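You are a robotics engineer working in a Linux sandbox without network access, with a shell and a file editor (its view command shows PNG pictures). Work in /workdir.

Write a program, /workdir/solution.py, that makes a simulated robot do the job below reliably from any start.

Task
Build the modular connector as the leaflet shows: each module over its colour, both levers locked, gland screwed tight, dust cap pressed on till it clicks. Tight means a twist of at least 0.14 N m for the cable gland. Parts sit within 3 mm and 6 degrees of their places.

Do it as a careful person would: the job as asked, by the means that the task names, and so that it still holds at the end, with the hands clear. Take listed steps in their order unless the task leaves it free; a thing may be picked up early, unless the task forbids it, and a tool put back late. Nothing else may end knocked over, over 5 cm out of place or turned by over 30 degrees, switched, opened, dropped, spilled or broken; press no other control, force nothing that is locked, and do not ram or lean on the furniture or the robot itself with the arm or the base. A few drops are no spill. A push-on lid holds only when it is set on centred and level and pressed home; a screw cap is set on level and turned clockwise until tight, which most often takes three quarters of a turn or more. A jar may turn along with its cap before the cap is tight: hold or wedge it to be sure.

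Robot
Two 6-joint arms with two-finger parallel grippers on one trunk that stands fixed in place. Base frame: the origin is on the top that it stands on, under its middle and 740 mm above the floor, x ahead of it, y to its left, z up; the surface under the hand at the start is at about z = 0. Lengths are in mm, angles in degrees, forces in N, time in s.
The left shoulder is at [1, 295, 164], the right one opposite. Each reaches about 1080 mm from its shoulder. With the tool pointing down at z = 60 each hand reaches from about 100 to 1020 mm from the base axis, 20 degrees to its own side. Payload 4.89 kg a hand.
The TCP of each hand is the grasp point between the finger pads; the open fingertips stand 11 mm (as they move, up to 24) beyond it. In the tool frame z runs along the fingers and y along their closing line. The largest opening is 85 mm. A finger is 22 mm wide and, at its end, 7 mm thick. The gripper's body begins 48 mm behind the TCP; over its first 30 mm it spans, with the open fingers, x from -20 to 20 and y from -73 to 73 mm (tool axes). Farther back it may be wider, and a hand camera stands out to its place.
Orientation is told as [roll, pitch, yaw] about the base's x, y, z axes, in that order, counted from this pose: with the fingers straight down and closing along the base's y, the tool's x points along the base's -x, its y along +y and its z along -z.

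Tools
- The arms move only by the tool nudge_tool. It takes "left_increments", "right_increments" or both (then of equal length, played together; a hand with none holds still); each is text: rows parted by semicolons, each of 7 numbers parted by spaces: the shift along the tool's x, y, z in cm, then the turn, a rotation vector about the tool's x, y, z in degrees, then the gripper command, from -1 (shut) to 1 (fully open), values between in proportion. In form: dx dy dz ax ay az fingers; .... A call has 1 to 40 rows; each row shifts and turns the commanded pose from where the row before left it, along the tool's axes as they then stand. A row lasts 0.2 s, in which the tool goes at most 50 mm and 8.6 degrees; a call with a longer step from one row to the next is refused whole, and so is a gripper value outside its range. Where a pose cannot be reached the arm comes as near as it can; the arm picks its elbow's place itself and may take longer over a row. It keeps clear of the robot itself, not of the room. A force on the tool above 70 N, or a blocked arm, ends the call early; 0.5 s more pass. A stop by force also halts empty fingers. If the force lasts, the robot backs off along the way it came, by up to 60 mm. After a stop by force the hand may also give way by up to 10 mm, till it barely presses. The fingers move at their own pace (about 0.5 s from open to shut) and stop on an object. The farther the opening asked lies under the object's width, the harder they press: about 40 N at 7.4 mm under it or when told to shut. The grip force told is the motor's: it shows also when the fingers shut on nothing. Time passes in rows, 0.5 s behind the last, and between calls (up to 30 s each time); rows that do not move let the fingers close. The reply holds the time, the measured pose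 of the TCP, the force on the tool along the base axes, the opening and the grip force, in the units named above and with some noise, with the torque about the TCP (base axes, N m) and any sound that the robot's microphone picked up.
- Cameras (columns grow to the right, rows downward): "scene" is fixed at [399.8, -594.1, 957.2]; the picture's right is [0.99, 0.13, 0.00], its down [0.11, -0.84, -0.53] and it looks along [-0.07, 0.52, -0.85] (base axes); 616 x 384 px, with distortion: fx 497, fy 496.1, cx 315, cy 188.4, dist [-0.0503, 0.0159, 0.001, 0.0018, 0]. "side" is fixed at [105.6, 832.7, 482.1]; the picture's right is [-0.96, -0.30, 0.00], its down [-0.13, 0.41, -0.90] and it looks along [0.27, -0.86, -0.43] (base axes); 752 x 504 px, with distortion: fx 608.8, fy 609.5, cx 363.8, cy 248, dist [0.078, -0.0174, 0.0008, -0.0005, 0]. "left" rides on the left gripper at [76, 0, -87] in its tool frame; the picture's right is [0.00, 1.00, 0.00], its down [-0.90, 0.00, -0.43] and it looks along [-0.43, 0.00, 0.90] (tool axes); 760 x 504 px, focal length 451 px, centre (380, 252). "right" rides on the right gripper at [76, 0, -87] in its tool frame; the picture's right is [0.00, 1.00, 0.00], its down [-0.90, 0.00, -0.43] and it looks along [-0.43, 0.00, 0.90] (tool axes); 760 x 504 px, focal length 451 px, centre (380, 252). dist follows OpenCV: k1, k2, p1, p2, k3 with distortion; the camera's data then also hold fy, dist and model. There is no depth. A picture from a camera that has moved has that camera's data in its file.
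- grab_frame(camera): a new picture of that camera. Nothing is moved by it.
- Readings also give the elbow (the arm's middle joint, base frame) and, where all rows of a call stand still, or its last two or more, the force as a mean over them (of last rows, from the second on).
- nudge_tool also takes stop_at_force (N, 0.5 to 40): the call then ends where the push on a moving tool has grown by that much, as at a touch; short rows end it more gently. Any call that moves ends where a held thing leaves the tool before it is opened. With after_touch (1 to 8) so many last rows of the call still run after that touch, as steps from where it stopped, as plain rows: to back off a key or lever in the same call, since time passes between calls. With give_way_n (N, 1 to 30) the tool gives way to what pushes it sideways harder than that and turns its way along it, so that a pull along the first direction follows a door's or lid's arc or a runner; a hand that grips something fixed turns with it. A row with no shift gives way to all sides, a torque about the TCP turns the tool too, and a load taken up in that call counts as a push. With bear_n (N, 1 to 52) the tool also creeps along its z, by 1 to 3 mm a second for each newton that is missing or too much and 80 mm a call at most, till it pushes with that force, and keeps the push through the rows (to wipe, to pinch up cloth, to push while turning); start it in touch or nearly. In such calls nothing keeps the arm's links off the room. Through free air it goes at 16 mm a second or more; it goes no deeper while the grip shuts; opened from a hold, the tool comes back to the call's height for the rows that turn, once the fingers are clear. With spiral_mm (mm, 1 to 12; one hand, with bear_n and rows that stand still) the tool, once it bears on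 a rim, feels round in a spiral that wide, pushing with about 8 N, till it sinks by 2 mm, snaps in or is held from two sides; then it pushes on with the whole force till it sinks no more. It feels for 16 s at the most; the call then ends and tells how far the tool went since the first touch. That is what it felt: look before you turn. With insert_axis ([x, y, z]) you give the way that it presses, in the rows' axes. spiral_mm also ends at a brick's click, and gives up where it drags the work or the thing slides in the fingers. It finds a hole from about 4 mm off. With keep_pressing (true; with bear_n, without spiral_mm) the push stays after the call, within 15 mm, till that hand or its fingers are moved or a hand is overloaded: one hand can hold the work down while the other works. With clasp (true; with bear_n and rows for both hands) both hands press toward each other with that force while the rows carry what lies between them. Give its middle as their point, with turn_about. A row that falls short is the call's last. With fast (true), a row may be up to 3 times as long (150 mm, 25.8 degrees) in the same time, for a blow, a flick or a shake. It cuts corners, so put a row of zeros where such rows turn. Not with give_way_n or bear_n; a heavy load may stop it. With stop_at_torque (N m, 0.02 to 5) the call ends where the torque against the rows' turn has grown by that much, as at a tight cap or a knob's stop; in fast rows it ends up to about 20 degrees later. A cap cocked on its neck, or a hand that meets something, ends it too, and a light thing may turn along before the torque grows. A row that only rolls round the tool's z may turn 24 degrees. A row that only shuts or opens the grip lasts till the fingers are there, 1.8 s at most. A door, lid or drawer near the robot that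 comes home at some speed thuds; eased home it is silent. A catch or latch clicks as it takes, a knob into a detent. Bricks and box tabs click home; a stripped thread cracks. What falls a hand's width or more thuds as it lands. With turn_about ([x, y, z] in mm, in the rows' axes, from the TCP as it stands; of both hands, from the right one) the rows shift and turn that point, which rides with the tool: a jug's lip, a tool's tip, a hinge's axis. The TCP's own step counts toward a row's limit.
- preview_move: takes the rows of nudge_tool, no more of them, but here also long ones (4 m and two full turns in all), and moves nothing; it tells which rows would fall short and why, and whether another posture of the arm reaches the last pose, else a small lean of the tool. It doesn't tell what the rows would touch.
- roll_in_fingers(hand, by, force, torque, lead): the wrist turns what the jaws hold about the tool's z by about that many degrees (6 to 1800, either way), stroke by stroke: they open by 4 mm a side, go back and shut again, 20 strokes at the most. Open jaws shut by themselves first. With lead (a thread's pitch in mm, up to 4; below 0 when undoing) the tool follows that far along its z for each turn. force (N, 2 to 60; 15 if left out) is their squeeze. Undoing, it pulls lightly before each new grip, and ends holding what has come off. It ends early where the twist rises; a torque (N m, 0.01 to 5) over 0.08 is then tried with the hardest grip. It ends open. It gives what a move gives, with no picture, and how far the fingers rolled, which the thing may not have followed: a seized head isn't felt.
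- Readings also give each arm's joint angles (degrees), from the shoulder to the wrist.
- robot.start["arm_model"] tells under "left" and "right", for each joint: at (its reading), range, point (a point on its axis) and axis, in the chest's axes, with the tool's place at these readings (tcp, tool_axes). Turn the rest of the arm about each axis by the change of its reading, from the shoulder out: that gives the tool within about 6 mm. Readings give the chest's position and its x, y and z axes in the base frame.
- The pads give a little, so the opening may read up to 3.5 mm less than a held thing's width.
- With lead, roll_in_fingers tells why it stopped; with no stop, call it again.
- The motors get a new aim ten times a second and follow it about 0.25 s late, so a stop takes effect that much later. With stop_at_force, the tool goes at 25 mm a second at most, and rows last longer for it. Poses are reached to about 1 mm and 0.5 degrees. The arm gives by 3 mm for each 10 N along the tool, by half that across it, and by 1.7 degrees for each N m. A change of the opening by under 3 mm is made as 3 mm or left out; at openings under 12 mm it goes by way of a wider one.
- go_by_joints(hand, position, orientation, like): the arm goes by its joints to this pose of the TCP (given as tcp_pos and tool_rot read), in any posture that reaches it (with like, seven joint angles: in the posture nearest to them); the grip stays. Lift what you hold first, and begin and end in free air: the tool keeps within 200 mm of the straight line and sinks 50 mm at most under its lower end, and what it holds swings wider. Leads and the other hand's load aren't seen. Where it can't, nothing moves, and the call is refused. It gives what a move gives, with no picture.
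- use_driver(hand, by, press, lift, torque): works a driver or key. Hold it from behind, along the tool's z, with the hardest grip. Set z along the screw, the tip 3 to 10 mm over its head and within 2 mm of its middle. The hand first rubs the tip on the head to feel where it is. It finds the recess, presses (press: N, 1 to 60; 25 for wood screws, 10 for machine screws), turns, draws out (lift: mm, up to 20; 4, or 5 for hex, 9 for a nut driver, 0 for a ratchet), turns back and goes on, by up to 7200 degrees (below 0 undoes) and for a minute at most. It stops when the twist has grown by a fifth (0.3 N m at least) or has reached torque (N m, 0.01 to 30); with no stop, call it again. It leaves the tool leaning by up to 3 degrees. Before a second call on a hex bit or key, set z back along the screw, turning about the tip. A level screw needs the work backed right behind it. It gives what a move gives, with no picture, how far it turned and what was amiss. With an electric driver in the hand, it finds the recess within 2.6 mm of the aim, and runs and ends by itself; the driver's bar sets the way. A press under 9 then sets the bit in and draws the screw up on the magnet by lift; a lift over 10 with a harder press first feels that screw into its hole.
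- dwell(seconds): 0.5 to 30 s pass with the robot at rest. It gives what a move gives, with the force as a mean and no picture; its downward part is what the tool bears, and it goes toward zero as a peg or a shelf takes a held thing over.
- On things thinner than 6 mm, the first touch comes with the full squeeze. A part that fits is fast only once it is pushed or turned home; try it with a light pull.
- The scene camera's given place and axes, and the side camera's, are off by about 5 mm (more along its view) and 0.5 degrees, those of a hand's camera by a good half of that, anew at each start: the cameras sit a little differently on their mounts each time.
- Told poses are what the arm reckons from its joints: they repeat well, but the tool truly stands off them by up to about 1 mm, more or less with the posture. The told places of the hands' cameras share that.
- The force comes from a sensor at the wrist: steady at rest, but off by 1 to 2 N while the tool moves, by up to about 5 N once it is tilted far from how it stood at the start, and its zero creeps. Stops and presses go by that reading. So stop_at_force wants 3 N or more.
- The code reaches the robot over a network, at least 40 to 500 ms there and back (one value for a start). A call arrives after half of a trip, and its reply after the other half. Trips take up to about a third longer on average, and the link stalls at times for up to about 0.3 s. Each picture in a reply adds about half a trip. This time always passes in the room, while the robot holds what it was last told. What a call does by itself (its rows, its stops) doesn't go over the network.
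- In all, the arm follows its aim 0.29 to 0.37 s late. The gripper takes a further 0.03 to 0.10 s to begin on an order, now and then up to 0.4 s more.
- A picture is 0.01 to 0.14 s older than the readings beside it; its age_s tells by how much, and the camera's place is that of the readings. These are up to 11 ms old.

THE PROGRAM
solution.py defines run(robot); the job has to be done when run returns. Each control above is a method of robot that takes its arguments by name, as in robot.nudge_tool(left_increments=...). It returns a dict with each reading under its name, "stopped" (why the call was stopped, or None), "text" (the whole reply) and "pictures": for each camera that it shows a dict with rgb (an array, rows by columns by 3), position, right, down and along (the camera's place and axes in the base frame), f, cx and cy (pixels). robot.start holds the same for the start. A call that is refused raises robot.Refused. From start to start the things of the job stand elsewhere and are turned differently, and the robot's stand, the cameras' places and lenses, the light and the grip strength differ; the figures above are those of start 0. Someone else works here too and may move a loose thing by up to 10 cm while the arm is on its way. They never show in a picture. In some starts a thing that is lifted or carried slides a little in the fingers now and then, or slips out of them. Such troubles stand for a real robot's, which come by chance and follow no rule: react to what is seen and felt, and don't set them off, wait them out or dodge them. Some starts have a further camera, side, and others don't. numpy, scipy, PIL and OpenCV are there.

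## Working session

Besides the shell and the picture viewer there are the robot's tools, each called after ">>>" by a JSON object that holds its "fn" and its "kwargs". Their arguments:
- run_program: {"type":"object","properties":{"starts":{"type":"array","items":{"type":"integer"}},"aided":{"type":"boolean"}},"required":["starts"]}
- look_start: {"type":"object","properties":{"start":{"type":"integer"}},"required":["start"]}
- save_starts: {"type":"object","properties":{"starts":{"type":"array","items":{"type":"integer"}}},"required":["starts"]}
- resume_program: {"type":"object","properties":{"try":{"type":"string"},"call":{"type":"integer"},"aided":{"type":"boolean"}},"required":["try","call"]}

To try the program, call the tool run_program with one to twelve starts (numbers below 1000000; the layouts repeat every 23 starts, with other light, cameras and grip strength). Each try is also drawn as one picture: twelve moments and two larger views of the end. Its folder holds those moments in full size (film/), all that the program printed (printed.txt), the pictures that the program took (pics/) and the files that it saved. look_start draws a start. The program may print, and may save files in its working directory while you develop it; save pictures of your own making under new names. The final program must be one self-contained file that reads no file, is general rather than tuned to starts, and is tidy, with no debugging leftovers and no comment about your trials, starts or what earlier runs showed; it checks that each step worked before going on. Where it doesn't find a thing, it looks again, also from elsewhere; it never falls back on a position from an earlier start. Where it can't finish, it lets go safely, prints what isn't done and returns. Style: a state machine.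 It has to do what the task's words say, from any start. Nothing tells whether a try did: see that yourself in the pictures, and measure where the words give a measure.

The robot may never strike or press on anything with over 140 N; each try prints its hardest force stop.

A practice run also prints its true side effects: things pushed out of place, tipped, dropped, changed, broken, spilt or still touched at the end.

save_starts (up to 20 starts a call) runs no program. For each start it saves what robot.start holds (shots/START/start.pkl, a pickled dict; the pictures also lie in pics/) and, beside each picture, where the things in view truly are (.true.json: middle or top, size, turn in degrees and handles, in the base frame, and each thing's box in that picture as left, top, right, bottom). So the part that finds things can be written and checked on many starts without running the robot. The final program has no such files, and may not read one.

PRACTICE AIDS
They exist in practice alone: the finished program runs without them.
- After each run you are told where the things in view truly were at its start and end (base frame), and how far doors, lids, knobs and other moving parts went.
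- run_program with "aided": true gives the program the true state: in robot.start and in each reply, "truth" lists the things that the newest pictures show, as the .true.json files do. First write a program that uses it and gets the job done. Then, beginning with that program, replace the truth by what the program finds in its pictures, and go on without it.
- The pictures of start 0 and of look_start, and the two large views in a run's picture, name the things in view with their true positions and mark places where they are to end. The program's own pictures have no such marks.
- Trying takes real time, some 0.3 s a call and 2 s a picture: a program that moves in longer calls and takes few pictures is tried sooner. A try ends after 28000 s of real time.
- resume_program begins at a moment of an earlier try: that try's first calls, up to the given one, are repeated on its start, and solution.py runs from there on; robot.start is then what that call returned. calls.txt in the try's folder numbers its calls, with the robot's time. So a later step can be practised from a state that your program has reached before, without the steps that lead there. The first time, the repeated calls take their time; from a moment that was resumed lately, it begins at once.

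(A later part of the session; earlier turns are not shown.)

```bash
cd /workdir && cat src/a_geometry.py src/b_vision.py
```

```text
"""Builds the modular connector with two arms, guided by the hand cameras.

Lengths are in mm, angles in degrees, forces in N. A pose is a 4 x 4 matrix in the base frame.
A part's own frame lies in the middle of its foot, with z up.
"""
from copy import copy
from dataclasses import dataclass
from enum import Enum, auto
from itertools import islice, product

import cv2
import numpy as np
from scipy.ndimage import gaussian_filter1d
from scipy.optimize import least_squares, linear_sum_assignment
from scipy.spatial.transform import Rotation

# ---------------------------------------------------------------- geometry

inv = np.linalg.inv
norm = np.linalg.norm
DOWN = np.diag([-1.0, 1.0, -1.0, 1.0])
SHOULDER = (60, 420)  # where the left arm stands on the bench; the right one is its mirror image
SHOULDER_HEIGHT = 164


def pose(x=0.0, y=0.0, z=0.0, rx=0.0, ry=0.0, rz=0.0):
    """A shift, and turns about the fixed x, y and z axes in that order."""
    matrix = np.eye(4)
    matrix[:3, :3] = Rotation.from_euler("xyz", [rx, ry, rz], degrees=True).as_matrix()
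    matrix[:3, 3] = x, y, z
    return matrix


def carry(matrix, points):
    return np.asarray(points) @ matrix[:3, :3].T + matrix[:3, 3]


def wrap(angle, period=360.0):
    return (angle + period / 2) % period - period / 2


def yaw_of(matrix):
    return np.degrees(np.arctan2(-matrix[0, 1], matrix[1, 1]))


def rotvec(matrix):
    return Rotation.from_matrix(matrix[:3, :3]).as_rotvec(degrees=True)


def among(matrix, others, reach):
    """Whether one of the other poses lies within that reach and is turned much the same."""
    return any((abs(matrix - other) < (0.25, 0.25, 0.25, reach)).all() for other in others)


def at_height(matrix, z):
    return pose(z=z - matrix[2, 3]) @ matrix


def tool(x, y, z, yaw=0.0, lean=0.0):
    """Fingers down; a positive lean takes the wrist to the camera's side."""
    return pose(x, y, z, rz=yaw) @ DOWN @ pose(ry=-lean)


def fingertip(opening):
    """How far the fingertips stand beyond the TCP."""
    return float(np.interp(opening, [11, 17, 30, 43, 64, 85], [23.8, 24, 23.2, 21.7, 17.6, 10.4]))


def cramped(x, y, room=285):
    """Whether the place lies too near to one of the shoulders."""
    return np.hypot(x - SHOULDER[0], abs(y) - SHOULDER[1]) < room


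def with_yaw(matrix, yaw):
    return pose(*matrix[:3, 3], rz=yaw)


def around(matrix, radius):
    x, y = matrix[:2, 3]
    return x - radius, x + radius, y - radius, y + radius


def box(length, width, bottom, top, x=0.0, y=0.0):
    """A box, as the matrix that maps the cube from -1 to 1 onto it."""
    return pose(x, y, (bottom + top) / 2) @ np.diag([length / 2, width / 2, (top - bottom) / 2, 1])


def grown(boxes, margin):
    boxes = boxes.copy()
    boxes[:, :3, :3] *= 1 + margin / norm(boxes[:, :3, :3], axis=1, keepdims=True)
    return boxes


def collide(these, those):
    """Whether one of these boxes cuts one of those: then no direction keeps the two apart."""
    one, other = np.broadcast_arrays(these[:, None, :3], those[None, :, :3])
    spans = np.concatenate([one[..., :3], other[..., :3]], -1)
    first, second = np.triu_indices(6, 1)
    directions = np.cross(spans[..., first], spans[..., second], axis=-2).swapaxes(-1, -2)
    apart = abs(directions @ (one - other)[..., 3:])[..., 0] > abs(directions @ spans).sum(-1) + 1e-6
    return not apart.any(-1).all()


def gripper_boxes(opening):
    """Pads, links and body in the tool's frame."""
    tip, pad = fingertip(opening), opening / 2
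    boxes = [box(44, 150, -90, -46)]
    for side in (-1, 1):
        boxes += [box(23, 8, tip - 39, tip + 0.5, y=side * (pad + 4)),
                  box(23, 15, tip - 39, tip - 19, y=side * (pad + 7.5)),
                  box(39, 32, -50, tip - 35, y=side * (pad + 18))]
    return np.array(boxes)


def hidden(points, boxes):
    """Which points lie behind one of the boxes, as seen from the origin."""
    into = inv(boxes)
    eye = into[:, None, :3, 3]
    ray = points @ into[:, :3, :3].transpose(0, 2, 1) + 1e-9
    near, far = (-1 - eye) / ray, (1 - eye) / ray
    enter, leave = np.minimum(near, far).max(2), np.maximum(near, far).min(2)
    return ((enter < leave) & (leave > 0) & (enter < 1 - 2 / norm(points, axis=1))).any(0)


# ---------------------------------------------------------------- seeing

CAMERA = pose(76, 0, -87, -25.52, 0, 90)
CUBE = np.array(list(product((-1, 1), repeat=3)), float)
NOTHING = np.zeros((0, 4, 4))
LEVEL = (10, 10, 0, 0, 0, 10)
GRID = 1.5

# How the colour changes outward across an edge.
ANY = np.zeros(3)
REDDER = np.array([1.0, 0, 0])
GREENER = np.array([0, 1.0, 0])
BRIGHTER = np.ones(3) / 3 ** 0.5
LESS_RED = np.array([-1, 1, 0]) / 2 ** 0.5

# An edge is a row: point, outward direction, colour change, the side it is seen from (0: any) and its group.
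POINT, OUTWARD, CHANGE, SIDE, GROUP = slice(0, 3), slice(3, 6), slice(6, 9), 9, 10


def outline(length, width, z, change, x=0.0, corner=3.0, spacing=4.0, side=0):
    rows = []
    for sign in (-1, 1):
        for along in np.linspace(corner - length / 2, length / 2 - corner, round(length / spacing)):
            rows.append([x + along, sign * width / 2, z, 0, sign, 0, *change, side, 0])
        for across in np.linspace(corner - width / 2, width / 2 - corner, round(width / spacing)):
            rows.append([x + sign * length / 2, across, z, sign, 0, 0, *change, side, 0])
    return np.array(rows)


def circle(diameter, z, change, x=0.0, y=0.0, count=16, side=0):
    angles = np.arange(count) * 2 * np.pi / count
    return np.array([[x + diameter / 2 * c, y + diameter / 2 * s, z, c, s, 0, *change, side, 0]
                     for c, s in zip(np.cos(angles), np.sin(angles))])


def moved(edges, matrix):
    edges = edges.copy()
    edges[:, POINT], edges[:, OUTWARD] = carry(matrix, edges[:, POINT]), edges[:, OUTWARD] @ matrix[:3, :3].T
    return edges


def grouped(*groups):
    """The edges of one group may all lie a little farther in or out, as blur and glare make them."""
    return np.vstack([np.c_[np.vstack(group)[:, :GROUP], np.full(len(np.vstack(group)), number)]
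                      for number, group in enumerate(groups)])


def swollen(edges, swells):
    return edges[:, POINT] + swells[edges[:, GROUP].astype(int), None] * edges[:, OUTWARD]


def joined(*edge_sets):
    return grouped(*([edges[edges[:, GROUP] == group]] for edges in edge_sets for group in np.unique(edges[:, GROUP])))


@dataclass(eq=False)
class Shape:
    """What a thing looks like from above."""
    edges: np.ndarray
    solids: np.ndarray
    face: np.ndarray = None
    colour: tuple = None
    round: bool = False
    swell: float = 0.3
    rough: float = 1.0         # pixels by which its edges may lie off the model's
    gloss: float = 0.5         # how much its brightness varies
    ways: tuple = (0,)         # the turns at which it looks much alike and has to be told apart
    beside: np.ndarray = None  # points on the bench round it


@dataclass
class Sighting:
    """A fitted pose, the share of edges in view, the share of those that were found, and the doubt in mm."""
    pose: np.ndarray
    seen: float
    found: float
    doubt: float


class View:
    """A picture from a hand's camera."""

    def __init__(self, picture, hand):
        image = picture["rgb"].astype(np.float32)
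        colours = image[::4, ::4].reshape(-1, 3)
        green = colours[(colours[:, 1] > colours[:, 0] + 20) & (colours[:, 1] > colours[:, 2])]
        mat = np.median(green, axis=0) if len(green) > 1000 else np.float32([25, 110, 80])
        self.image, self.mat = image * (110 / mat[1]), mat * (110 / mat[1])
        self.focal, self.centre = picture["f"], np.array([picture["cx"], picture["cy"]]) - 0.5
        self.hand, self.tool = hand, hand.pose
        self.blockers = inv(hand.mount) @ gripper_boxes(hand.width)[1:]

    @property
    def camera(self):
        return self.tool @ self.hand.mount

    def without(self, boxes):
        """The same view, in which these boxes (base frame) hide what lies behind them."""
        view = copy(self)
        view.blockers = np.concatenate([self.blockers, inv(self.camera) @ boxes])
        return view

    def pixels(self, points):
        return points[..., :2] / np.maximum(points[..., 2:], 1) * self.focal + self.centre

    def within(self, pixels, margin=3):
        return ((pixels > margin) & (pixels < np.array(self.image.shape[1::-1]) - 1 - margin)).all(-1)

    def sample(self, pixels, image=None):
        return cv2.remap(self.image if image is None else image, pixels.astype(np.float32), None,
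                         cv2.INTER_CUBIC, borderMode=cv2.BORDER_REPLICATE)

    def shows(self, points, solids=NOTHING):
        return self.within(self.pixels(points)) & ~hidden(points, np.concatenate([self.blockers, solids]))

    def colours(self, points, solids=NOTHING):
        """The colours at those of the points that are in view."""
        points = carry(inv(self.camera), points)
        return self.sample(self.pixels(points)[None])[0][self.shows(points, inv(self.camera) @ solids)]

    def top_view(self, grid):
        """The picture as it falls on a grid of points, and where the fingers leave it clear."""
        clear = np.ones(self.image.shape[:2], np.float32)
        for blocker in self.blockers:
            cv2.fillConvexPoly(clear, cv2.convexHull(self.pixels(carry(blocker, CUBE)).astype(np.int32)), 0)
        pixels = self.pixels(carry(inv(self.camera), grid))
        clear = self.within(pixels) & (self.sample(pixels, cv2.erode(clear, np.ones((7, 7)))) > 0.5)
        return self.sample(pixels, cv2.GaussianBlur(self.image, None, 0.8)).clip(0), clear

    def match(self, shape, placing, swells, reach):
        """Looks across each edge in view for the nearest clear change of colour."""
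        edges = moved(shape.edges, placing)
        edges[:, POINT] = swollen(edges, swells)
        facing = -(edges[:, POINT] * edges[:, OUTWARD]).sum(1)
        expected = facing * edges[:, SIDE] >= 0
        shown = expected & self.shows(edges[:, POINT], placing @ shape.solids)
        if not shown.any():
            return None
        points, outward, change = (edges[shown][:, columns] for columns in (POINT, OUTWARD, CHANGE))
        pixels = self.pixels(points)
        along = self.pixels(points + np.cross(outward, placing[:3, 2])) - pixels
        along /= norm(along, axis=1)[:, None]
        across = along[:, ::-1] * [1, -1]
        across *= np.sign(((self.pixels(points + outward) - pixels) * across).sum(1))[:, None]

        steps = np.arange(-reach - 2, reach + 2.1, 0.5)
        lines = pixels[:, None] + steps[:, None] * across[:, None]
        profile = np.mean([self.sample(lines + aside * along[:, None]) for aside in (-1, 0, 1)], axis=0)
        slope = 2 * gaussian_filter1d(profile, 1.2, axis=1, order=1)
        slope = np.where(change.any(1)[:, None], (slope * change[:, None]).sum(2), norm(slope, axis=2))
        before, middle, after = slope[:, :-2], slope[:, 1:-1], slope[:, 2:]
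        peaks = (middle >= before) & (middle > after) & (middle > 2.5) & (abs(steps[1:-1]) <= reach)
        merit = np.sqrt(middle * peaks + 0.0) * np.exp(-0.8 * (steps[1:-1] / reach) ** 2)
        best = np.arange(len(merit)), merit.argmax(1)
        bend = np.minimum(before[best] - 2 * middle[best] + after[best], -1e-6)
        offset = steps[1:-1][best[1]] + 0.25 * (before[best] - after[best]) / bend
        found = peaks[best]
        return dict(edges=shape.edges[shown][found], pixels=(pixels + offset[:, None] * across)[found],
                    across=across[found], shown=shape.edges[shown], expected=expected.sum())


def by_direction(edges):
    """How many edges face each of the four sides."""
    return np.bincount(np.round(np.arctan2(edges[:, 4], edges[:, 3]) / (np.pi / 2)).astype(int) % 4, minlength=4)


def fit(views, shape, placing, slack, reaches=(6, 4, 2.5, 2), start=0.0):
    """The numbers for which the shape, put before each camera by placing(numbers, view), meets the edges seen.

    Slack is how far each number may plausibly lie from zero. Also returns how good the fit is.
    """
    count, groups = len(slack), int(shape.edges[:, GROUP].max()) + 1
    prior = np.diag((np.r_[slack, np.full(groups, shape.swell)] + 1e-4) ** -2)
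    numbers = np.r_[start + np.zeros(count), np.zeros(groups)]
    for reach in np.maximum(reaches, 2 * shape.rough):
        matches = [(view, view.match(shape, placing(numbers[:count], view), numbers[count:], reach)) for view in views]
        matches = [(view, match) for view, match in matches if match and len(match["edges"])]
        if not matches:
            return numbers[:count], 0.0, 0.0, np.inf

        def misses(trial):
            return np.concatenate([((view.pixels(carry(placing(trial[:count], view), swollen(match["edges"], trial[count:])))
                                     - match["pixels"]) * match["across"]).sum(1) for view, match in matches])

        miss, step = misses(numbers), np.zeros(len(numbers))
        slopes = np.transpose([misses(numbers + 0.01 * unit) - miss for unit in np.eye(len(numbers))]) * 100
        for tolerance in np.linspace(reach, reach / 4, 8):
            weights = 1 / (1 + ((miss + slopes @ step) / tolerance) ** 2)
            normal = slopes.T * weights @ slopes + prior
            step = -np.linalg.solve(normal, slopes.T * weights @ miss + prior @ numbers)
        numbers = numbers + step
    shown, edges = (np.vstack([match[key] for _, match in matches]) for key in ("shown", "edges"))
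    found, looked_for = by_direction(edges[abs(miss + slopes @ step) < shape.rough]), by_direction(shown)
    share = (found.sum() / len(shown) + ((found + 0.5) / (looked_for + 0.5)).min()) / 2
    seen = len(shown) / sum(match["expected"] for _, match in matches)
    return numbers[:count], seen, share, float(np.sqrt(np.diag(inv(normal))[:2].max()))


def sight(views, shape, guess, slack=LEVEL, reaches=(6, 4, 2.5, 2)):
    """Fits a thing near the guess; slack is its freedom along and about its own axes."""
    numbers, *quality = fit(views, shape, lambda numbers, view: inv(view.camera) @ guess @ pose(*numbers), slack, reaches)
    return Sighting(guess @ pose(*numbers), *quality)


def calibrate(mount, places, shape, guess):
    """The camera's true place on the hand. Places tells, for several views of one thing, where each by itself puts it."""
    slack = np.array([10, 10, 10, 4, 4, 5, 0.3, 0.3, 0.3])

    def placing(numbers, view):
        return inv(view.tool @ mount @ pose(*numbers[3:])) @ guess @ pose(*numbers[:2], rz=numbers[2])

    def disagreement(numbers):
        ends = [carry(view.camera @ placing(numbers, view) - place, shape.face[[0, -1]])[:, :2] for view, place in places.items()]
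        return np.r_[np.ravel(ends), numbers / slack * [1, 1, 1, 1, 1, 10, 1, 1, 1]]

    rough = least_squares(disagreement, np.zeros(9), loss="cauchy", f_scale=2).x
    numbers, *quality = fit(list(places), shape, placing, slack, (10, 6, 4, 2.5, 2), rough)
    return mount @ pose(*numbers[3:]), Sighting(guess @ pose(*numbers[:2], rz=numbers[2]), *quality)


def likeness(colours, colour, gloss=0.5):
    """From 0 to 1; glare may wash a colour out and shade may darken it."""
    colours, colour = np.maximum(colours, 0) + 20.0, np.asarray(colour) + 20.0
    tint, own = colours / colours.sum(-1, keepdims=True) - 1 / 3, colour / colour.sum() - 1 / 3
    strength = np.clip(tint @ own / (own @ own + 1e-6), 0.55, 1.35)
    off_tint = norm(tint - strength[..., None] * own, axis=-1) / 0.055
    off_light = np.log(colours.sum(-1) / colour.sum()) / gloss
    return np.exp(-(off_tint ** 2 + off_light ** 2) / 2)


def is_bench(colours):
    return colours[..., 0] < 0.8 * colours[..., 1]


def candidates(views, shape, area, foot, heading):
    """Poses in the area (x from, x to, y from, y to) where edge directions and colour are most like the shape's."""
    height = shape.face[0, 2]
    xs, ys = np.arange(*area[:2], GRID), np.arange(*area[2:], GRID)
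    grid = np.stack(np.meshgrid(xs, ys, [foot + height], indexing="ij"), -1)[:, :, 0]
    maps, cover = 0, 0
    for view in views:
        image, clear = view.top_view(grid)
        by_x, by_y = np.gradient(np.log(image + 20), axis=(0, 1))
        energy = (by_x ** 2 + by_y ** 2).sum(2) + 0.01
        layers = ((by_x ** 2 - by_y ** 2).sum(2) / energy, 2 * (by_x * by_y).sum(2) / energy,
                  likeness(image, shape.colour, shape.gloss), is_bench(image))
        maps, cover = maps + np.array(layers) * clear, cover + clear
    maps = [cv2.GaussianBlur(layer, None, 0.7) for layer in np.float32(maps / np.maximum(cover, 1))]

    edges = shape.edges[abs(shape.edges[:, 2] - height) < 5]
    radius = int(norm((edges if shape.beside is None else shape.beside)[:, :2], axis=1).max() / GRID) + 2

    def correlate(layer, points, weights):
        kernel = np.zeros((2 * radius + 1,) * 2, np.float32)
        np.add.at(kernel, tuple(np.round(points[:, :2] / GRID).astype(int).T + radius), weights / len(points))
        return cv2.filter2D(layer, -1, kernel, borderType=cv2.BORDER_CONSTANT)

    best, best_yaw = np.zeros(grid.shape[:2]), np.zeros(grid.shape[:2])
    for yaw in [heading] if shape.round else heading + np.arange(-90, 90, 150 / radius):
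        turned = moved(edges, pose(rz=yaw))
        nx, ny = turned[:, OUTWARD][:, :2].T
        lines = correlate(maps[0], turned, nx ** 2 - ny ** 2) + correlate(maps[1], turned, 2 * nx * ny)
        score = lines * (correlate(maps[2], carry(pose(rz=yaw), shape.face), 1) + 0.05)
        if shape.beside is not None:
            score *= correlate(maps[3], carry(pose(rz=yaw), shape.beside), 1) ** 2
        best_yaw[score > best] = yaw
        best = np.maximum(best, score)
    best[cramped(grid[..., 0], grid[..., 1], 95)] = 0
    poses = []
    for _ in range(5):
        row, column = np.unravel_index(best.argmax(), best.shape)
        poses.append(pose(xs[row], ys[column], foot, rz=best_yaw[row, column]))
        best[max(row - 4, 0):row + 5, max(column - 4, 0):column + 5] = -1
    return poses


def stands_free(view, shape, place, face):
    """From 0 to 1: how much of what lies round a thing is green bench, and how little of it looks like the thing's face."""
    colours = view.colours(carry(place, shape.beside), place @ grown(shape.solids, 2))
    alike = (likeness(colours, shape.colour, shape.gloss) > 0.4) & (norm(colours - face, axis=1) < norm(colours - view.mat, axis=1))
    return min(1, 0.4 + is_bench(colours).mean()) * (1 - alike.mean()) if len(colours) else 0.0


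def recognise(views, shape, guess):
    """Fits the shape near the guess; the merit, from 0 to 1, is how well edges and colour agree."""
    merits, poses = [], []
    for view in views:
        if view.shows(carry(inv(view.camera) @ guess, shape.face)).mean() > 0.5:
            sighting = sight([view], shape, guess, LEVEL if view.hand.calibrated else (10, 10, 5, 0, 0, 10))
            colours = view.colours(carry(sighting.pose, shape.face))
            if len(colours) and sighting.seen > 0.6:
                merit = sighting.found * np.median(likeness(colours, shape.colour, shape.gloss)) ** 0.5 * min(1, sighting.seen + 0.2)
                if shape.beside is not None:
                    merit *= stands_free(view, shape, sighting.pose, np.median(colours, axis=0))
                merits.append(merit)
                poses.append(at_height(sighting.pose, guess[2, 3]))
    return ((max(merits) + np.mean(merits)) / 2, poses[np.argmax(merits)]) if merits else (0.0, guess)


def best_of(*finds):
    return max(finds, key=lambda item: item[0])


def find(views, shape, area, foot, heading):
    """The places in the area that may show the shape, best first, each with its merit.

    Of the two ways round in which a thing looks alike, each is the one nearer to the heading.
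    """
    finds = [recognise(views, shape, guess @ pose(rz=way))
             for guess in candidates(views, shape, area, foot, heading) for way in shape.ways]
    return sorted(finds, key=lambda item: -item[0])
```

```bash
cd /workdir && cat src/c_parts.py
```

```text
# ---------------------------------------------------------------- the parts

PITCH = 17.4
SLOTS = [(number - 2.5) * PITCH for number in range(6)]
GUIDE = 59.3


def spots(xs, ys, z):
    return np.array(list(product(xs, ys, [z])), float)


def module_shape(columns, rows, bore, colour):
    """A module with its grid of contacts."""
    xs = (np.arange(columns) - (columns - 1) / 2) * 14.4 / columns
    ys = (np.arange(rows) - (rows - 1) / 2) * 35.2 / rows
    contacts = [circle(bore, 35.3, BRIGHTER, x, y, max(4, 24 // (columns * rows) // 2 * 2)) for x, y in product(xs, ys)]
    face = [spot for spot in spots(np.linspace(-6.5, 6.5, 5), np.linspace(-17, 17, 13), 35)
            if min(np.hypot(spot[0] - x, spot[1] - y) for x, y in product(xs, ys)) > bore * 0.8 + 1]
    return Shape(grouped([outline(16.3, 38.1, 34.7, ANY, corner=2, spacing=2.5)], contacts),
                 np.array([box(16, 38, 0, 34.5)]), np.array(face), colour, beside=outline(28, 50, 0, ANY)[:, POINT])


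MODULES = {
    "black": module_shape(1, 2, 5.9, (35, 35, 33)),
    "orange": module_shape(1, 3, 4.5, (220, 116, 24)),
    "blue": module_shape(1, 2, 4.7, (27, 97, 179)),
    "white": module_shape(3, 6, 2.0, (205, 205, 197)),
    "yellow": module_shape(2, 4, 3.3, (219, 177, 19)),
    "green": module_shape(1, 1, 7.1, (32, 158, 60)),
}

RIM = Shape(outline(141, 50, 33.85, -REDDER, corner=6, spacing=3), np.array([box(140, 49, 0, 33.5)]))
BASE = Shape(grouped([RIM.edges], [outline(133, 42, 33, REDDER, corner=4)]),
             RIM.solids, spots(np.linspace(-60, 60, 13), (-23, 23), 34), (137, 140, 140))

FRAME = Shape(grouped([outline(130, 38.95, 26, -REDDER)],
                      [outline(15.9, 35.45, 26, REDDER, x, corner=2.5, spacing=5) for x in SLOTS],
                      [circle(8.05, 26, REDDER, x) for x in (-GUIDE, GUIDE)]),
              np.array([box(129, 38, 0, 25.5)]), spots((-62, -56, 56, 62), (-15, -9, 9, 15), 26), (135, 136, 138))

HOLDER = Shape(grouped([outline(70.1, 26.1, 22.6, ANY, corner=4)], [outline(103.9, 31.8, 4.7, -REDDER, corner=4)]),
               np.array([box(69, 25, 0, 22), box(103, 31, 0, 4)]), spots((-31, -8, 0, 8, 31), (-9, 0, 9), 22.3), (219, 211, 191))

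BUSH = Shape(grouped([circle(5.4, 37.25, REDDER, count=20)], [circle(10.1, 37.25, ANY, count=20)]),
             np.array([box(10, 10, 0, 36.5)]), circle(8, 37, ANY)[:, POINT], (183, 145, 58), round=True)

GASKET = Shape(grouped([outline(140.9, 49.9, 5.6, GREENER, corner=5, side=-1), outline(140.9, 49.9, 0.9, GREENER, corner=5, side=1)],
                       [outline(133.5, 42.4, 5.6, -GREENER, side=1), outline(133.5, 42.4, 0.9, -GREENER, side=-1)]),
               np.array([box(139, 2, 1.5, 5, y=y) for y in (-23, 23)] + [box(2, 48, 1.5, 5, x) for x in (-68.5, 68.5)]),
               spots(np.linspace(-60, 60, 13), (-23, 23), 4), (19, 18, 18))

HOOD = Shape(grouped([outline(141.3, 50.2, 54, -REDDER, corner=6)], [outline(132.3, 41.1, 58, ANY, corner=4, spacing=8)],
                     [circle(25.55, 57.6, REDDER, count=24)]),
             np.array([box(140, 49, 0, 53)]), spots((-60, -45, -30, 30, 45, 60), (-14, 0, 14), 57.7), (111, 114, 113))

GLAND = Shape(circle(13.8, 47, BRIGHTER, count=32),
              np.array([box(24, 24, 0, 34.5), box(15, 15, 34, 46)]), spots((-3, 0, 3), (-3, 0, 3), 47), (16, 15, 14),
              round=True, swell=1, beside=circle(50, 0, ANY)[:, POINT])

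CAP = Shape(grouped([circle(23.8, 14, LESS_RED, count=40, side=-1), circle(23.6, 0.3, LESS_RED, count=40, side=1)]),
            np.array([box(16, 16, 0, 14)]), spots((-6, 0, 6), (-6, 0, 6), 14.5), (208, 32, 38), round=True)

PIN = Shape(circle(10.9, 26, -BRIGHTER, count=24), np.array([box(10, 10, 0, 25.5), box(5, 5, 25, 45)]),
            circle(7.5, 26, ANY)[:, POINT], (190, 190, 190), round=True)

FOOTPRINT = np.array([box(200, 64, 0, 34)])  # of the base with its levers open
GASKET_REST = np.array([box(164, 24, -8, 0)])
STEEL = (130, 130, 125)
IN_HOLDER = {PIN: pose(-20, 0, 6), BUSH: pose(20, 0, 6)}

ROLLER = 57.0
LEVER_OPEN, LEVER_LOCKED = -6.0, 46.0


def roller(end, angle):
    """The middle of a lever's roller on the base."""
    return end * (45 + 50 * np.cos(np.radians(angle))), 0, 18 + 50 * np.sin(np.radians(angle))


@dataclass
class Grip:
    """Where the tool takes hold, the width between the jaws there, and their opening as they come down."""
    tool: np.ndarray
    width: float
    opening: float


def grips(width, opening, tips, turns, leans=(0,), x=0.0, y=0.0):
    """Tips is the height of the fingers' lowest point."""
    return [Grip(tool(x, y, tips + 11 * abs(np.sin(np.radians(lean))), turn, lean) @ pose(z=-fingertip(width)), width, opening)
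            for lean, turn in product(leans, turns)]


@dataclass(eq=False)
class Posture:
    """A way in which a part may rest, told in a level frame under its middle."""
    shape: Shape
    grips: list
    own: np.ndarray          # the part's own frame
    foot: float = 0.0        # height of what it rests on
    then: object = None      # the posture in which it is set down next, if not upright
    turns: tuple = (0,)      # the turns of that frame that serve as well
    steady: bool = False     # whether it stays just as it is set down
    headroom: float = 75.0   # the height that it needs to be turned over


def lying_shape(steps, colour, change=ANY, **looks):
    """A thing that lies along x; its outline is made of steps of (from, to, width, height)."""
    edges = np.vstack([outline(end - start, width, z, change, (start + end) / 2, corner=1.2, spacing=2) for start, end, width, z in steps])
    for start, end, width, _ in steps:
        x, y, _ = (edges[:, POINT] + edges[:, OUTWARD]).T
        edges = edges[(x < start) | (x > end) | (abs(y) > width / 2)]
    solids = np.array([box(end - start - 1, width - 1, 0, z - 0.5, (start + end) / 2) for start, end, width, z in steps])
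    face = np.vstack([spots(np.linspace(start + 2, end - 2, 4), (-width / 5, 0, width / 5), z) for start, end, width, z in steps])
    return Shape(edges, solids, face, colour, beside=(edges[:, POINT] + 5 * edges[:, OUTWARD]) * [1, 1, 0], **looks)


def fallen(shape, own, width, tips, x, leans=(30, 22, 38), **more):
    """A hand that leans toward +x can take a fallen part and set it down a quarter turn farther, with that end up.

    The other grips, across it or by its ends, serve to take it to where there is room for that.
    """
    length = np.ptp(shape.edges[:, 0])
    return Posture(shape, grips(width, width + 13, tips, [180], leans, x) + grips(width, width + 13, tips, (180, 0), (0, -20, -45), x)
                   + grips(length, length + 13, tips, (90, -90), (0, -20, -45)), own, **more)


def tipped(length, middle, tilt=90):
    """The own frame of a part whose top is tilted toward +x."""
    return pose(z=middle, ry=tilt) @ pose(z=-length / 2)


def fallen_module(colour):
    """On its broad side; or upside down or on its narrow side, which look alike and take the same turn."""
    flat = fallen(lying_shape([(-17.5, 2.8, 34.6, 14.7), (2.8, 17.5, 38.1, 16.3)], colour, ways=(0, 90, 180, 270)), tipped(35, 8, 88), 38.1, 1, 5)
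    on_edge = lying_shape([(-7.4, 7.4, 34.8, 35.5)], colour)
    return [flat, fallen(on_edge, tipped(35, 17.7, 180), 34.8, 16, 4.5, then=flat, turns=(0, 180))]


def fallen_cap():
    on_rim = fallen(lying_shape([(-7, 7, 24, 14)], CAP.colour, LESS_RED, swell=1, rough=3), tipped(14, 12), 24, 2.5, 4)
    hollow = Shape(joined(CAP.edges, circle(18.5, 14, REDDER, count=40)), CAP.solids, circle(21, 14, ANY)[:, POINT], CAP.colour, round=True)
    return [on_rim, fallen(hollow, tipped(14, 7, 180), 24, 1, 0, then=on_rim, turns=tuple(range(0, 360, 60)))]


def metal_shape(steps, colour=STEEL, **looks):
    """Bright metal mirrors the bench with its flanks, so it looks slimmer than it is."""
    return lying_shape(steps, colour, LESS_RED, gloss=2, ways=(0, 180), **looks)


def on_bench(shape, top, colour):
    """A pin or bush that has come to stand on its stem."""
    standing = Shape(circle(10.5, top, LESS_RED, count=24), shape.solids, circle(7.5, top, ANY)[:, POINT], colour,
                     round=True, gloss=2, rough=1.5, beside=circle(22, 0, ANY)[:, POINT])
    return Posture(standing, grips(10.9, 28, 17.5, range(0, 360, 45), (0, -20)), pose())


def tumbled(shape, width, tips, own, leans=(35, 25, 45), x=-5.0, **more):
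    """A long part: it is righted by way of standing on one end, and is only ever gripped across."""
    choice = grips(width, width + 16, tips, [180], leans, x) + grips(width, width + 16, tips, (180, 0), (0, -20), x)
    return Posture(shape, choice, own, headroom=145, **more)


def on_end(length, width, height, colour, **more):
    shape = lying_shape([(-height / 2, height / 2, width - 1, length)], colour, LESS_RED, gloss=1, rough=2.5, ways=(0, 90, 180, 270))
    shape.beside[:, :2] *= 2
    grip_x = height / 2 - 22
    choice = grips(width, width + 18, length / 2 - 12, [180], (60, 52, 68), grip_x) + grips(width, width + 18, length - 25, (180, 0))
    return Posture(shape, choice, tipped(height, length / 2), steady=True, headroom=145, **more)


def on_side(height, middle):
    """The own frame of a part whose top points to +y."""
    return pose(z=middle, rx=90, rz=180) @ pose(z=-height / 2)


def tumbled_frame():
    standing = on_end(131, 40.6, 26, FRAME.colour, turns=(0, 180))
    flank = lying_shape([(-65, 65, 24.5, 40.6)], FRAME.colour, LESS_RED, gloss=1, rough=1.5)
    return [tumbled(flank, 26, 14, on_side(26, 20.3), then=standing, turns=(0, 180)), standing]


def tumbled_hood():
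    """On its side, where the pegs tell its rim from its top; upside down; or on one end."""
    standing = on_end(141, 50, 58, HOOD.colour)
    flank = lying_shape([(-70.5, 70.5, 57, 51)], HOOD.colour, LESS_RED, rough=2, ways=(0, 180))
    flank.edges = joined(flank.edges[::2], *(circle(5, 58, ANY, x, -18, 24) for x in (-45, 45)))
    hollow = Shape(grouped([outline(141, 50, 57.8, -REDDER, corner=6)], [outline(133, 42, 57.5, BRIGHTER, corner=4)]),
                   HOOD.solids, BASE.face + (0, 0, 24), HOOD.colour, beside=outline(160, 70, 0, ANY)[:, POINT])
    return [tumbled(flank, 58, 25, on_side(58, 27), then=standing),
            tumbled(hollow, 50, 30, tipped(58, 29, 180), then=standing, turns=(0, 180)), standing]


FALLEN_PIN = fallen(metal_shape([(-22.5, -5.5, 5.9, 7), (-5.5, 5.3, 8.5, 8), (5.3, 22.5, 4, 7)]),
                    tipped(45, 5.5), 10.9, 0, -3, (20, 15, 25))
FALLEN_BUSH = fallen(metal_shape([(-18.5, -1.5, 6.8, 7), (-1.5, 18.5, 10.2, 7)], BUSH.colour),
                     tipped(37, 5.5), 10.9, 0, 4, (20, 15, 25))
FALLEN_GLAND = fallen(metal_shape([(-23, -15, 19.5, 24), (-15, 15, 16.5, 29), (15, 23, 12, 21)], swell=0.5, rough=2.5),
                      tipped(46, 15, 93), 30, 2, 1)
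FALLEN_GASKET = Posture(GASKET, [grip for x, y in product((0, -25, 25, -48, 48), (-23.1, 23.1))
                                 for grip in grips(3.7, 18, 0.5, (180, 0), (0, -20), x, y)], pose())


class Part:
    """A thing to be fitted: where it goes on the base, how it is gripped for that, and how else it may rest."""

    def __init__(self, name, shape, seat, hover, entry, fitting, spare=(), falls=(), arms=("right",), foot=0.0, squeeze=0.0):
        self.name, self.shape, self.seat, self.fitting, self.arms = name, shape, seat, fitting, arms
        self.hover = hover      # height over its seat from which it goes straight down
        self.entry = entry      # height over its seat at which it would stick if it were off
        self.squeeze = squeeze  # the opening asked to hold it
        self.upright = Posture(shape, [*fitting, *spare], pose(), foot)
        self.askew = copy(self.upright)               # where it was expected, yet unlike its shape from near by
        self.postures = [self.upright, *falls]
        self.posture, self.pose = self.upright, None  # as it was last seen
        self.rest = None                              # where it waits, if it cannot wait on the bare bench
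        self.long = shape in (FRAME, GASKET, HOOD)

    @property
    def solids(self):
        return self.pose @ self.posture.shape.solids

    @property
    def next_postures(self):
        """How it may be set down: a step nearer to upright if that can be done, else as it is."""
        return [self.upright] if self.posture is self.upright else [self.posture.then or self.upright, self.posture]


FIRST_MODULE = 3


def leaflet_parts():
    """The parts in the leaflet's order; the modules' own order and seats are told by the label on the base."""
    two_ways, any_way, leans = (180, 0), (-90, -45, 0, -135, 45, 180, 90, 135), (-20, 20, 35)

    def plain(name, shape, seat, hover, entry, *grip, **more):
        return Part(name, shape, seat, hover, entry, grips(*grip), grips(*grip, leans), **more)

    def module(colour):
        spare = grips(16.3, 30, 21.5, (90, -90), (0, *leans)) + grips(38.1, 52, 21.5, two_ways, leans, x=4)
        return Part(f"{colour} module", MODULES[colour], None, 40, 19, grips(38.1, 52, 21.5, (0, 180), x=4),
                    spare, fallen_module(MODULES[colour].colour), ("left",))

    return [
        plain("module frame", FRAME, pose(z=24), 24, 10, 40.6, 56, 13, two_ways, falls=tumbled_frame()),
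        Part("guide pin", PIN, pose(-GUIDE, 0, 33), 32, 17, grips(10.9, 28, 17.5, two_ways),
             falls=[FALLEN_PIN, on_bench(PIN, 26, STEEL)], foot=6),
        Part("guide bush", BUSH, pose(GUIDE, 0, 33), 32, 17, grips(10.9, 28, 17.5, two_ways),
             falls=[FALLEN_BUSH, on_bench(BUSH, 37, BUSH.colour)], foot=6),
        *map(module, MODULES),
        Part("gasket", GASKET, pose(z=34), 54, 36, grips(50, 62, -5, two_ways), falls=[FALLEN_GASKET], foot=8, squeeze=37),
        plain("hood", HOOD, pose(z=40), 50, 10, 50, 68, 30, two_ways, falls=tumbled_hood()),
        plain("cable gland", GLAND, pose(z=94), 18, 4, 28.2, 50, 18, any_way, falls=[FALLEN_GLAND], arms=("right", "left")),
        plain("dust cap", CAP, pose(z=128), 20, 8, 24, 45, 2.5, any_way, falls=fallen_cap(), arms=("right", "left")),
    ]
```

```bash
cd /workdir && cat src/d_hand.py
```

```text
# ---------------------------------------------------------------- the arms

GIVE = 0.35           # mm by which the arm yields to each newton
WRIST = (0, 0, -242)  # in the tool's frame


class Setback(Exception):
    """A step did not work out and has to be taken up anew."""


class Hand:
    """One arm with its gripper and camera. Moves are planned from the measured pose."""

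    def __init__(self, robot, readings, name):
        self.robot, self.readings, self.name = robot, readings, name
        self.side = 1 if name == "left" else -1
        self.opening = 85.0
        self.mount = CAMERA
        self.calibrated = self.parked = self.holding = False
        self.heard = ""
        self.random = np.random.default_rng(0)

    def read(self, key):
        return np.array(self.readings[f"{self.name}_{key}"], float)

    @property
    def pose(self):
        return pose(*self.read("tcp_pos"), *self.read("tool_rot")) @ DOWN

    @property
    def width(self):
        return float(self.read("gripper_width"))

    @property
    def fingers(self):
        return np.clip((self.opening - 42.7) / 42.5, -1, 1)

    @property
    def twist(self):
        return float(self.read("wrist_torque")[2])

    @property
    def down(self):
        """Straight down, in the tool's axes."""
        return (-self.pose[2, :3]).tolist()

    def look(self):
        return View(self.robot.grab_frame(camera=self.name)["pictures"][self.name], self)

    def span(self, x, y):
        """How far the place lies from the arm's own shoulder."""
        return np.hypot(x - SHOULDER[0], self.side * y - SHOULDER[1])

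    def swing(self, target):
        """The heading of the arm's plane when the tool is at the target."""
        x, y, _ = carry(target, WRIST)
        ahead, across = x - SHOULDER[0], SHOULDER[1] - self.side * y
        return -self.side * np.degrees(np.arctan2(across, ahead) - np.arcsin(min(1, 133 / np.hypot(ahead, across))))

    def wrist_yaw(self, target):
        """The tool's yaw, unwrapped to the turn that the last joint allows there, and that joint's angle."""
        swing = self.swing(target)
        joint = wrap(yaw_of(target) - swing)
        return joint + swing, joint

    def joints(self, target):
        """Where the two wrist joints and the end of the forearm are."""
        across = pose(rz=self.swing(target))[:3, 1]
        inward = np.cross(across, target[:3, 2])
        return carry(target, WRIST) + np.cumsum([[0, 0, 0], 100 * inward / norm(inward), 127 * self.side * across], axis=0)

    def at_ease(self, *targets):
        """Whether the arm gets to these poses neither stretched out nor cramped."""
        shoulder = SHOULDER[0], self.side * SHOULDER[1], SHOULDER_HEIGHT
        return all(norm(forearm - shoulder) < 790 and not cramped(*wrist[:2], 265)
                   for wrist, _, forearm in map(self.joints, targets))

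    def boxes(self, target, opening):
        """The room that gripper, camera, wrist joints and the end of the forearm take up."""
        on_tool = [*gripper_boxes(opening), box(80, 80, -200, -95), box(75, 50, -115, -70, x=60), box(32, 56, -128, -86, x=-53)]
        on_arm = [pose(*joint) @ box(size, size, -size / 2, 50) for joint, size in zip(self.joints(target), (100, 100, 180))]
        return np.concatenate([target @ on_tool, on_arm])

    def rows(self, way, step, turn, start=None):
        here = self.pose if start is None else start
        rows = []
        for goal in way:
            spin = self.wrist_yaw(goal)[0] - self.wrist_yaw(here)[0]
            rest = rotvec(inv(pose(rz=spin) @ here) @ goal)
            shift = goal[:3, 3] - here[:3, 3]
            count = int(np.ceil(max(norm(shift) / step, (abs(spin) + norm(rest)) / turn, 1)))
            first = here
            for share in np.arange(1, count + 1) / count:
                there = pose(rz=share * spin) @ first
                there[:3, :3] = there[:3, :3] @ Rotation.from_rotvec(share * rest, degrees=True).as_matrix()
                there[:3, 3] = first[:3, 3] + share * shift
                change = inv(here) @ there
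                rows.append([*change[:3, 3] / 10, *rotvec(change), self.fingers])
                here = there
        return rows

    def as_text(self, rows):
        return {f"{self.name}_increments": ";".join(" ".join(f"{v:.4f}" for v in row) for row in rows)}

    def send(self, rows, **options):
        """Plays rows and returns the last reply; 'short' in it says that the arm could not follow."""
        for first in range(0, len(rows), 40):
            reply = self.robot.nudge_tool(**self.as_text(rows[first:first + 40]), **options)
            self.readings.update(reply)
            self.heard += str(reply.get("heard", ""))
            if self.holding and "left the tool" in (reply["stopped"] or ""):
                self.holding = False
                raise Setback("it slipped out of the fingers")
            reply["short"] = any("out of reach" in key for key in reply)
            if reply["stopped"] or reply["short"]:
                break
        return reply

    def go(self, *way, step=45, turn=8.4, start=None, **options):
        return self.send(self.rows(way, step, turn, start), **options)

    def reaches(self, *way):
        rows = self.rows(way, 120, 40)
        return len(rows) <= 40 and "every row is in reach" in self.robot.preview_move(**self.as_text(rows))["text"]

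    def grip(self, opening):
        self.opening = opening
        return self.go(self.pose, self.pose)

    def route(self, goal, height, *then):
        """A way up, across at that height and down to the goal, from which the arm also reaches the further poses."""
        here = self.pose
        up, over = (at_height(end, max(height, end[2, 3])) for end in (here, goal))
        halfway = (self.wrist_yaw(here)[0] + self.wrist_yaw(goal)[0]) / 2
        hub = tool(350, (here[1, 3] + goal[1, 3]) / 3, height + 30, halfway)
        drawn_in = pose(rz=self.swing(here)) @ pose(-80, 0, 80) @ pose(rz=-self.swing(here)) @ here
        for way in ([up, over], [up, hub, over], [at_height(here, max(here[2, 3], 130)), hub, over], [drawn_in, hub, over]):
            if self.reaches(*way, goal, *then):
                return [*way, goal]
        return None

    def travel(self, goal, height):
        way = self.route(goal, height)
        if way is None:
            raise Setback(f"the {self.name} arm finds no way")
        reply = self.go(*way)
        if reply["stopped"] or norm(self.pose[:3, 3] - goal[:3, 3]) > 15:
            raise Setback(f"the {self.name} arm was stopped on its way")

    def settle(self, goal, points, within=0.25):
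        """Comes at the goal from changing sides till the given points of the tool stand right over their places."""
        command, misses = self.pose, []
        aim = goal
        for attempt in range(12):
            x, y = self.random.uniform(2, 3.5, 2) * self.random.choice([-1, 1], 2)
            rx, ry = self.random.normal(0, 0.5, 2)
            rz = self.random.uniform(1, 2) * self.random.choice([-1, 1])
            reply = self.go(aim @ pose(x, y, -3, rx, ry, rz), aim, start=command)
            if reply["stopped"] or reply["short"]:
                raise Setback(f"the {self.name} arm cannot settle")
            if norm((carry(self.pose, points) - carry(goal, points))[:, :2], axis=1).max() < within + 0.025 * attempt:
                break
            command = aim
            miss = inv(aim) @ self.pose
            misses.append([*miss[:3, 3], *rotvec(miss)])
            aim = goal @ inv(pose(*np.sum(misses, axis=0) / (len(misses) + 0.5)))

    def lower(self, depth, force=5, step=3):
        """Straight down till that depth or a touch."""
        return self.go(pose(z=-depth) @ self.pose, step=step, stop_at_force=force)

    def grip_from_above(self, place, opening):
        self.settle(pose(z=36) @ place, carry(inv(place), [place[:3, 3] - (0, 0, 36)]), within=0.5)
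        self.lower(self.pose[2, 3] - place[2, 3], force=8, step=6)
        if norm((self.pose - place)[:3, 3]) > 4:
            raise Setback("the fingers met something on their way down")
        self.grip(opening)

    def lift(self, height, step=25):
        return self.go(pose(z=height) @ self.pose, step=step)

    def press(self, force, rows=3, turn=0.0, **options):
        """Bears along the fingers with that force, and turns clockwise by so much in each row."""
        return self.send([[0, 0, 0, 0, 0, turn, self.fingers]] * rows + [[0] * 6 + [self.fingers]] * 3, bear_n=force, **options)

    def ease(self):
        """Takes the spring out of an arm that presses down."""
        self.lift(max(self.read("ft_force")[2], 0) * GIVE)

    def let_go(self, opening):
        self.holding = False
        self.grip(opening)
        self.go(self.pose @ pose(z=-45), step=15)

    def stand_by(self, height):
        """To the arm's own side of the bench."""
        waiting = tool(350, self.side * 230, 260, -self.side * 20)
        if self.parked:
            self.go(tool(400, self.side * 200, 520, -self.side * 10), waiting)
        else:
            self.travel(waiting, height)
        self.parked = False

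    def park(self):
        """High and drawn in, which frees the whole bench for the other arm."""
        self.go(tool(400, self.side * 200, 520, -self.side * 10), tool(227, self.side * 106, 620, -self.side * 40))
        self.parked = True
```

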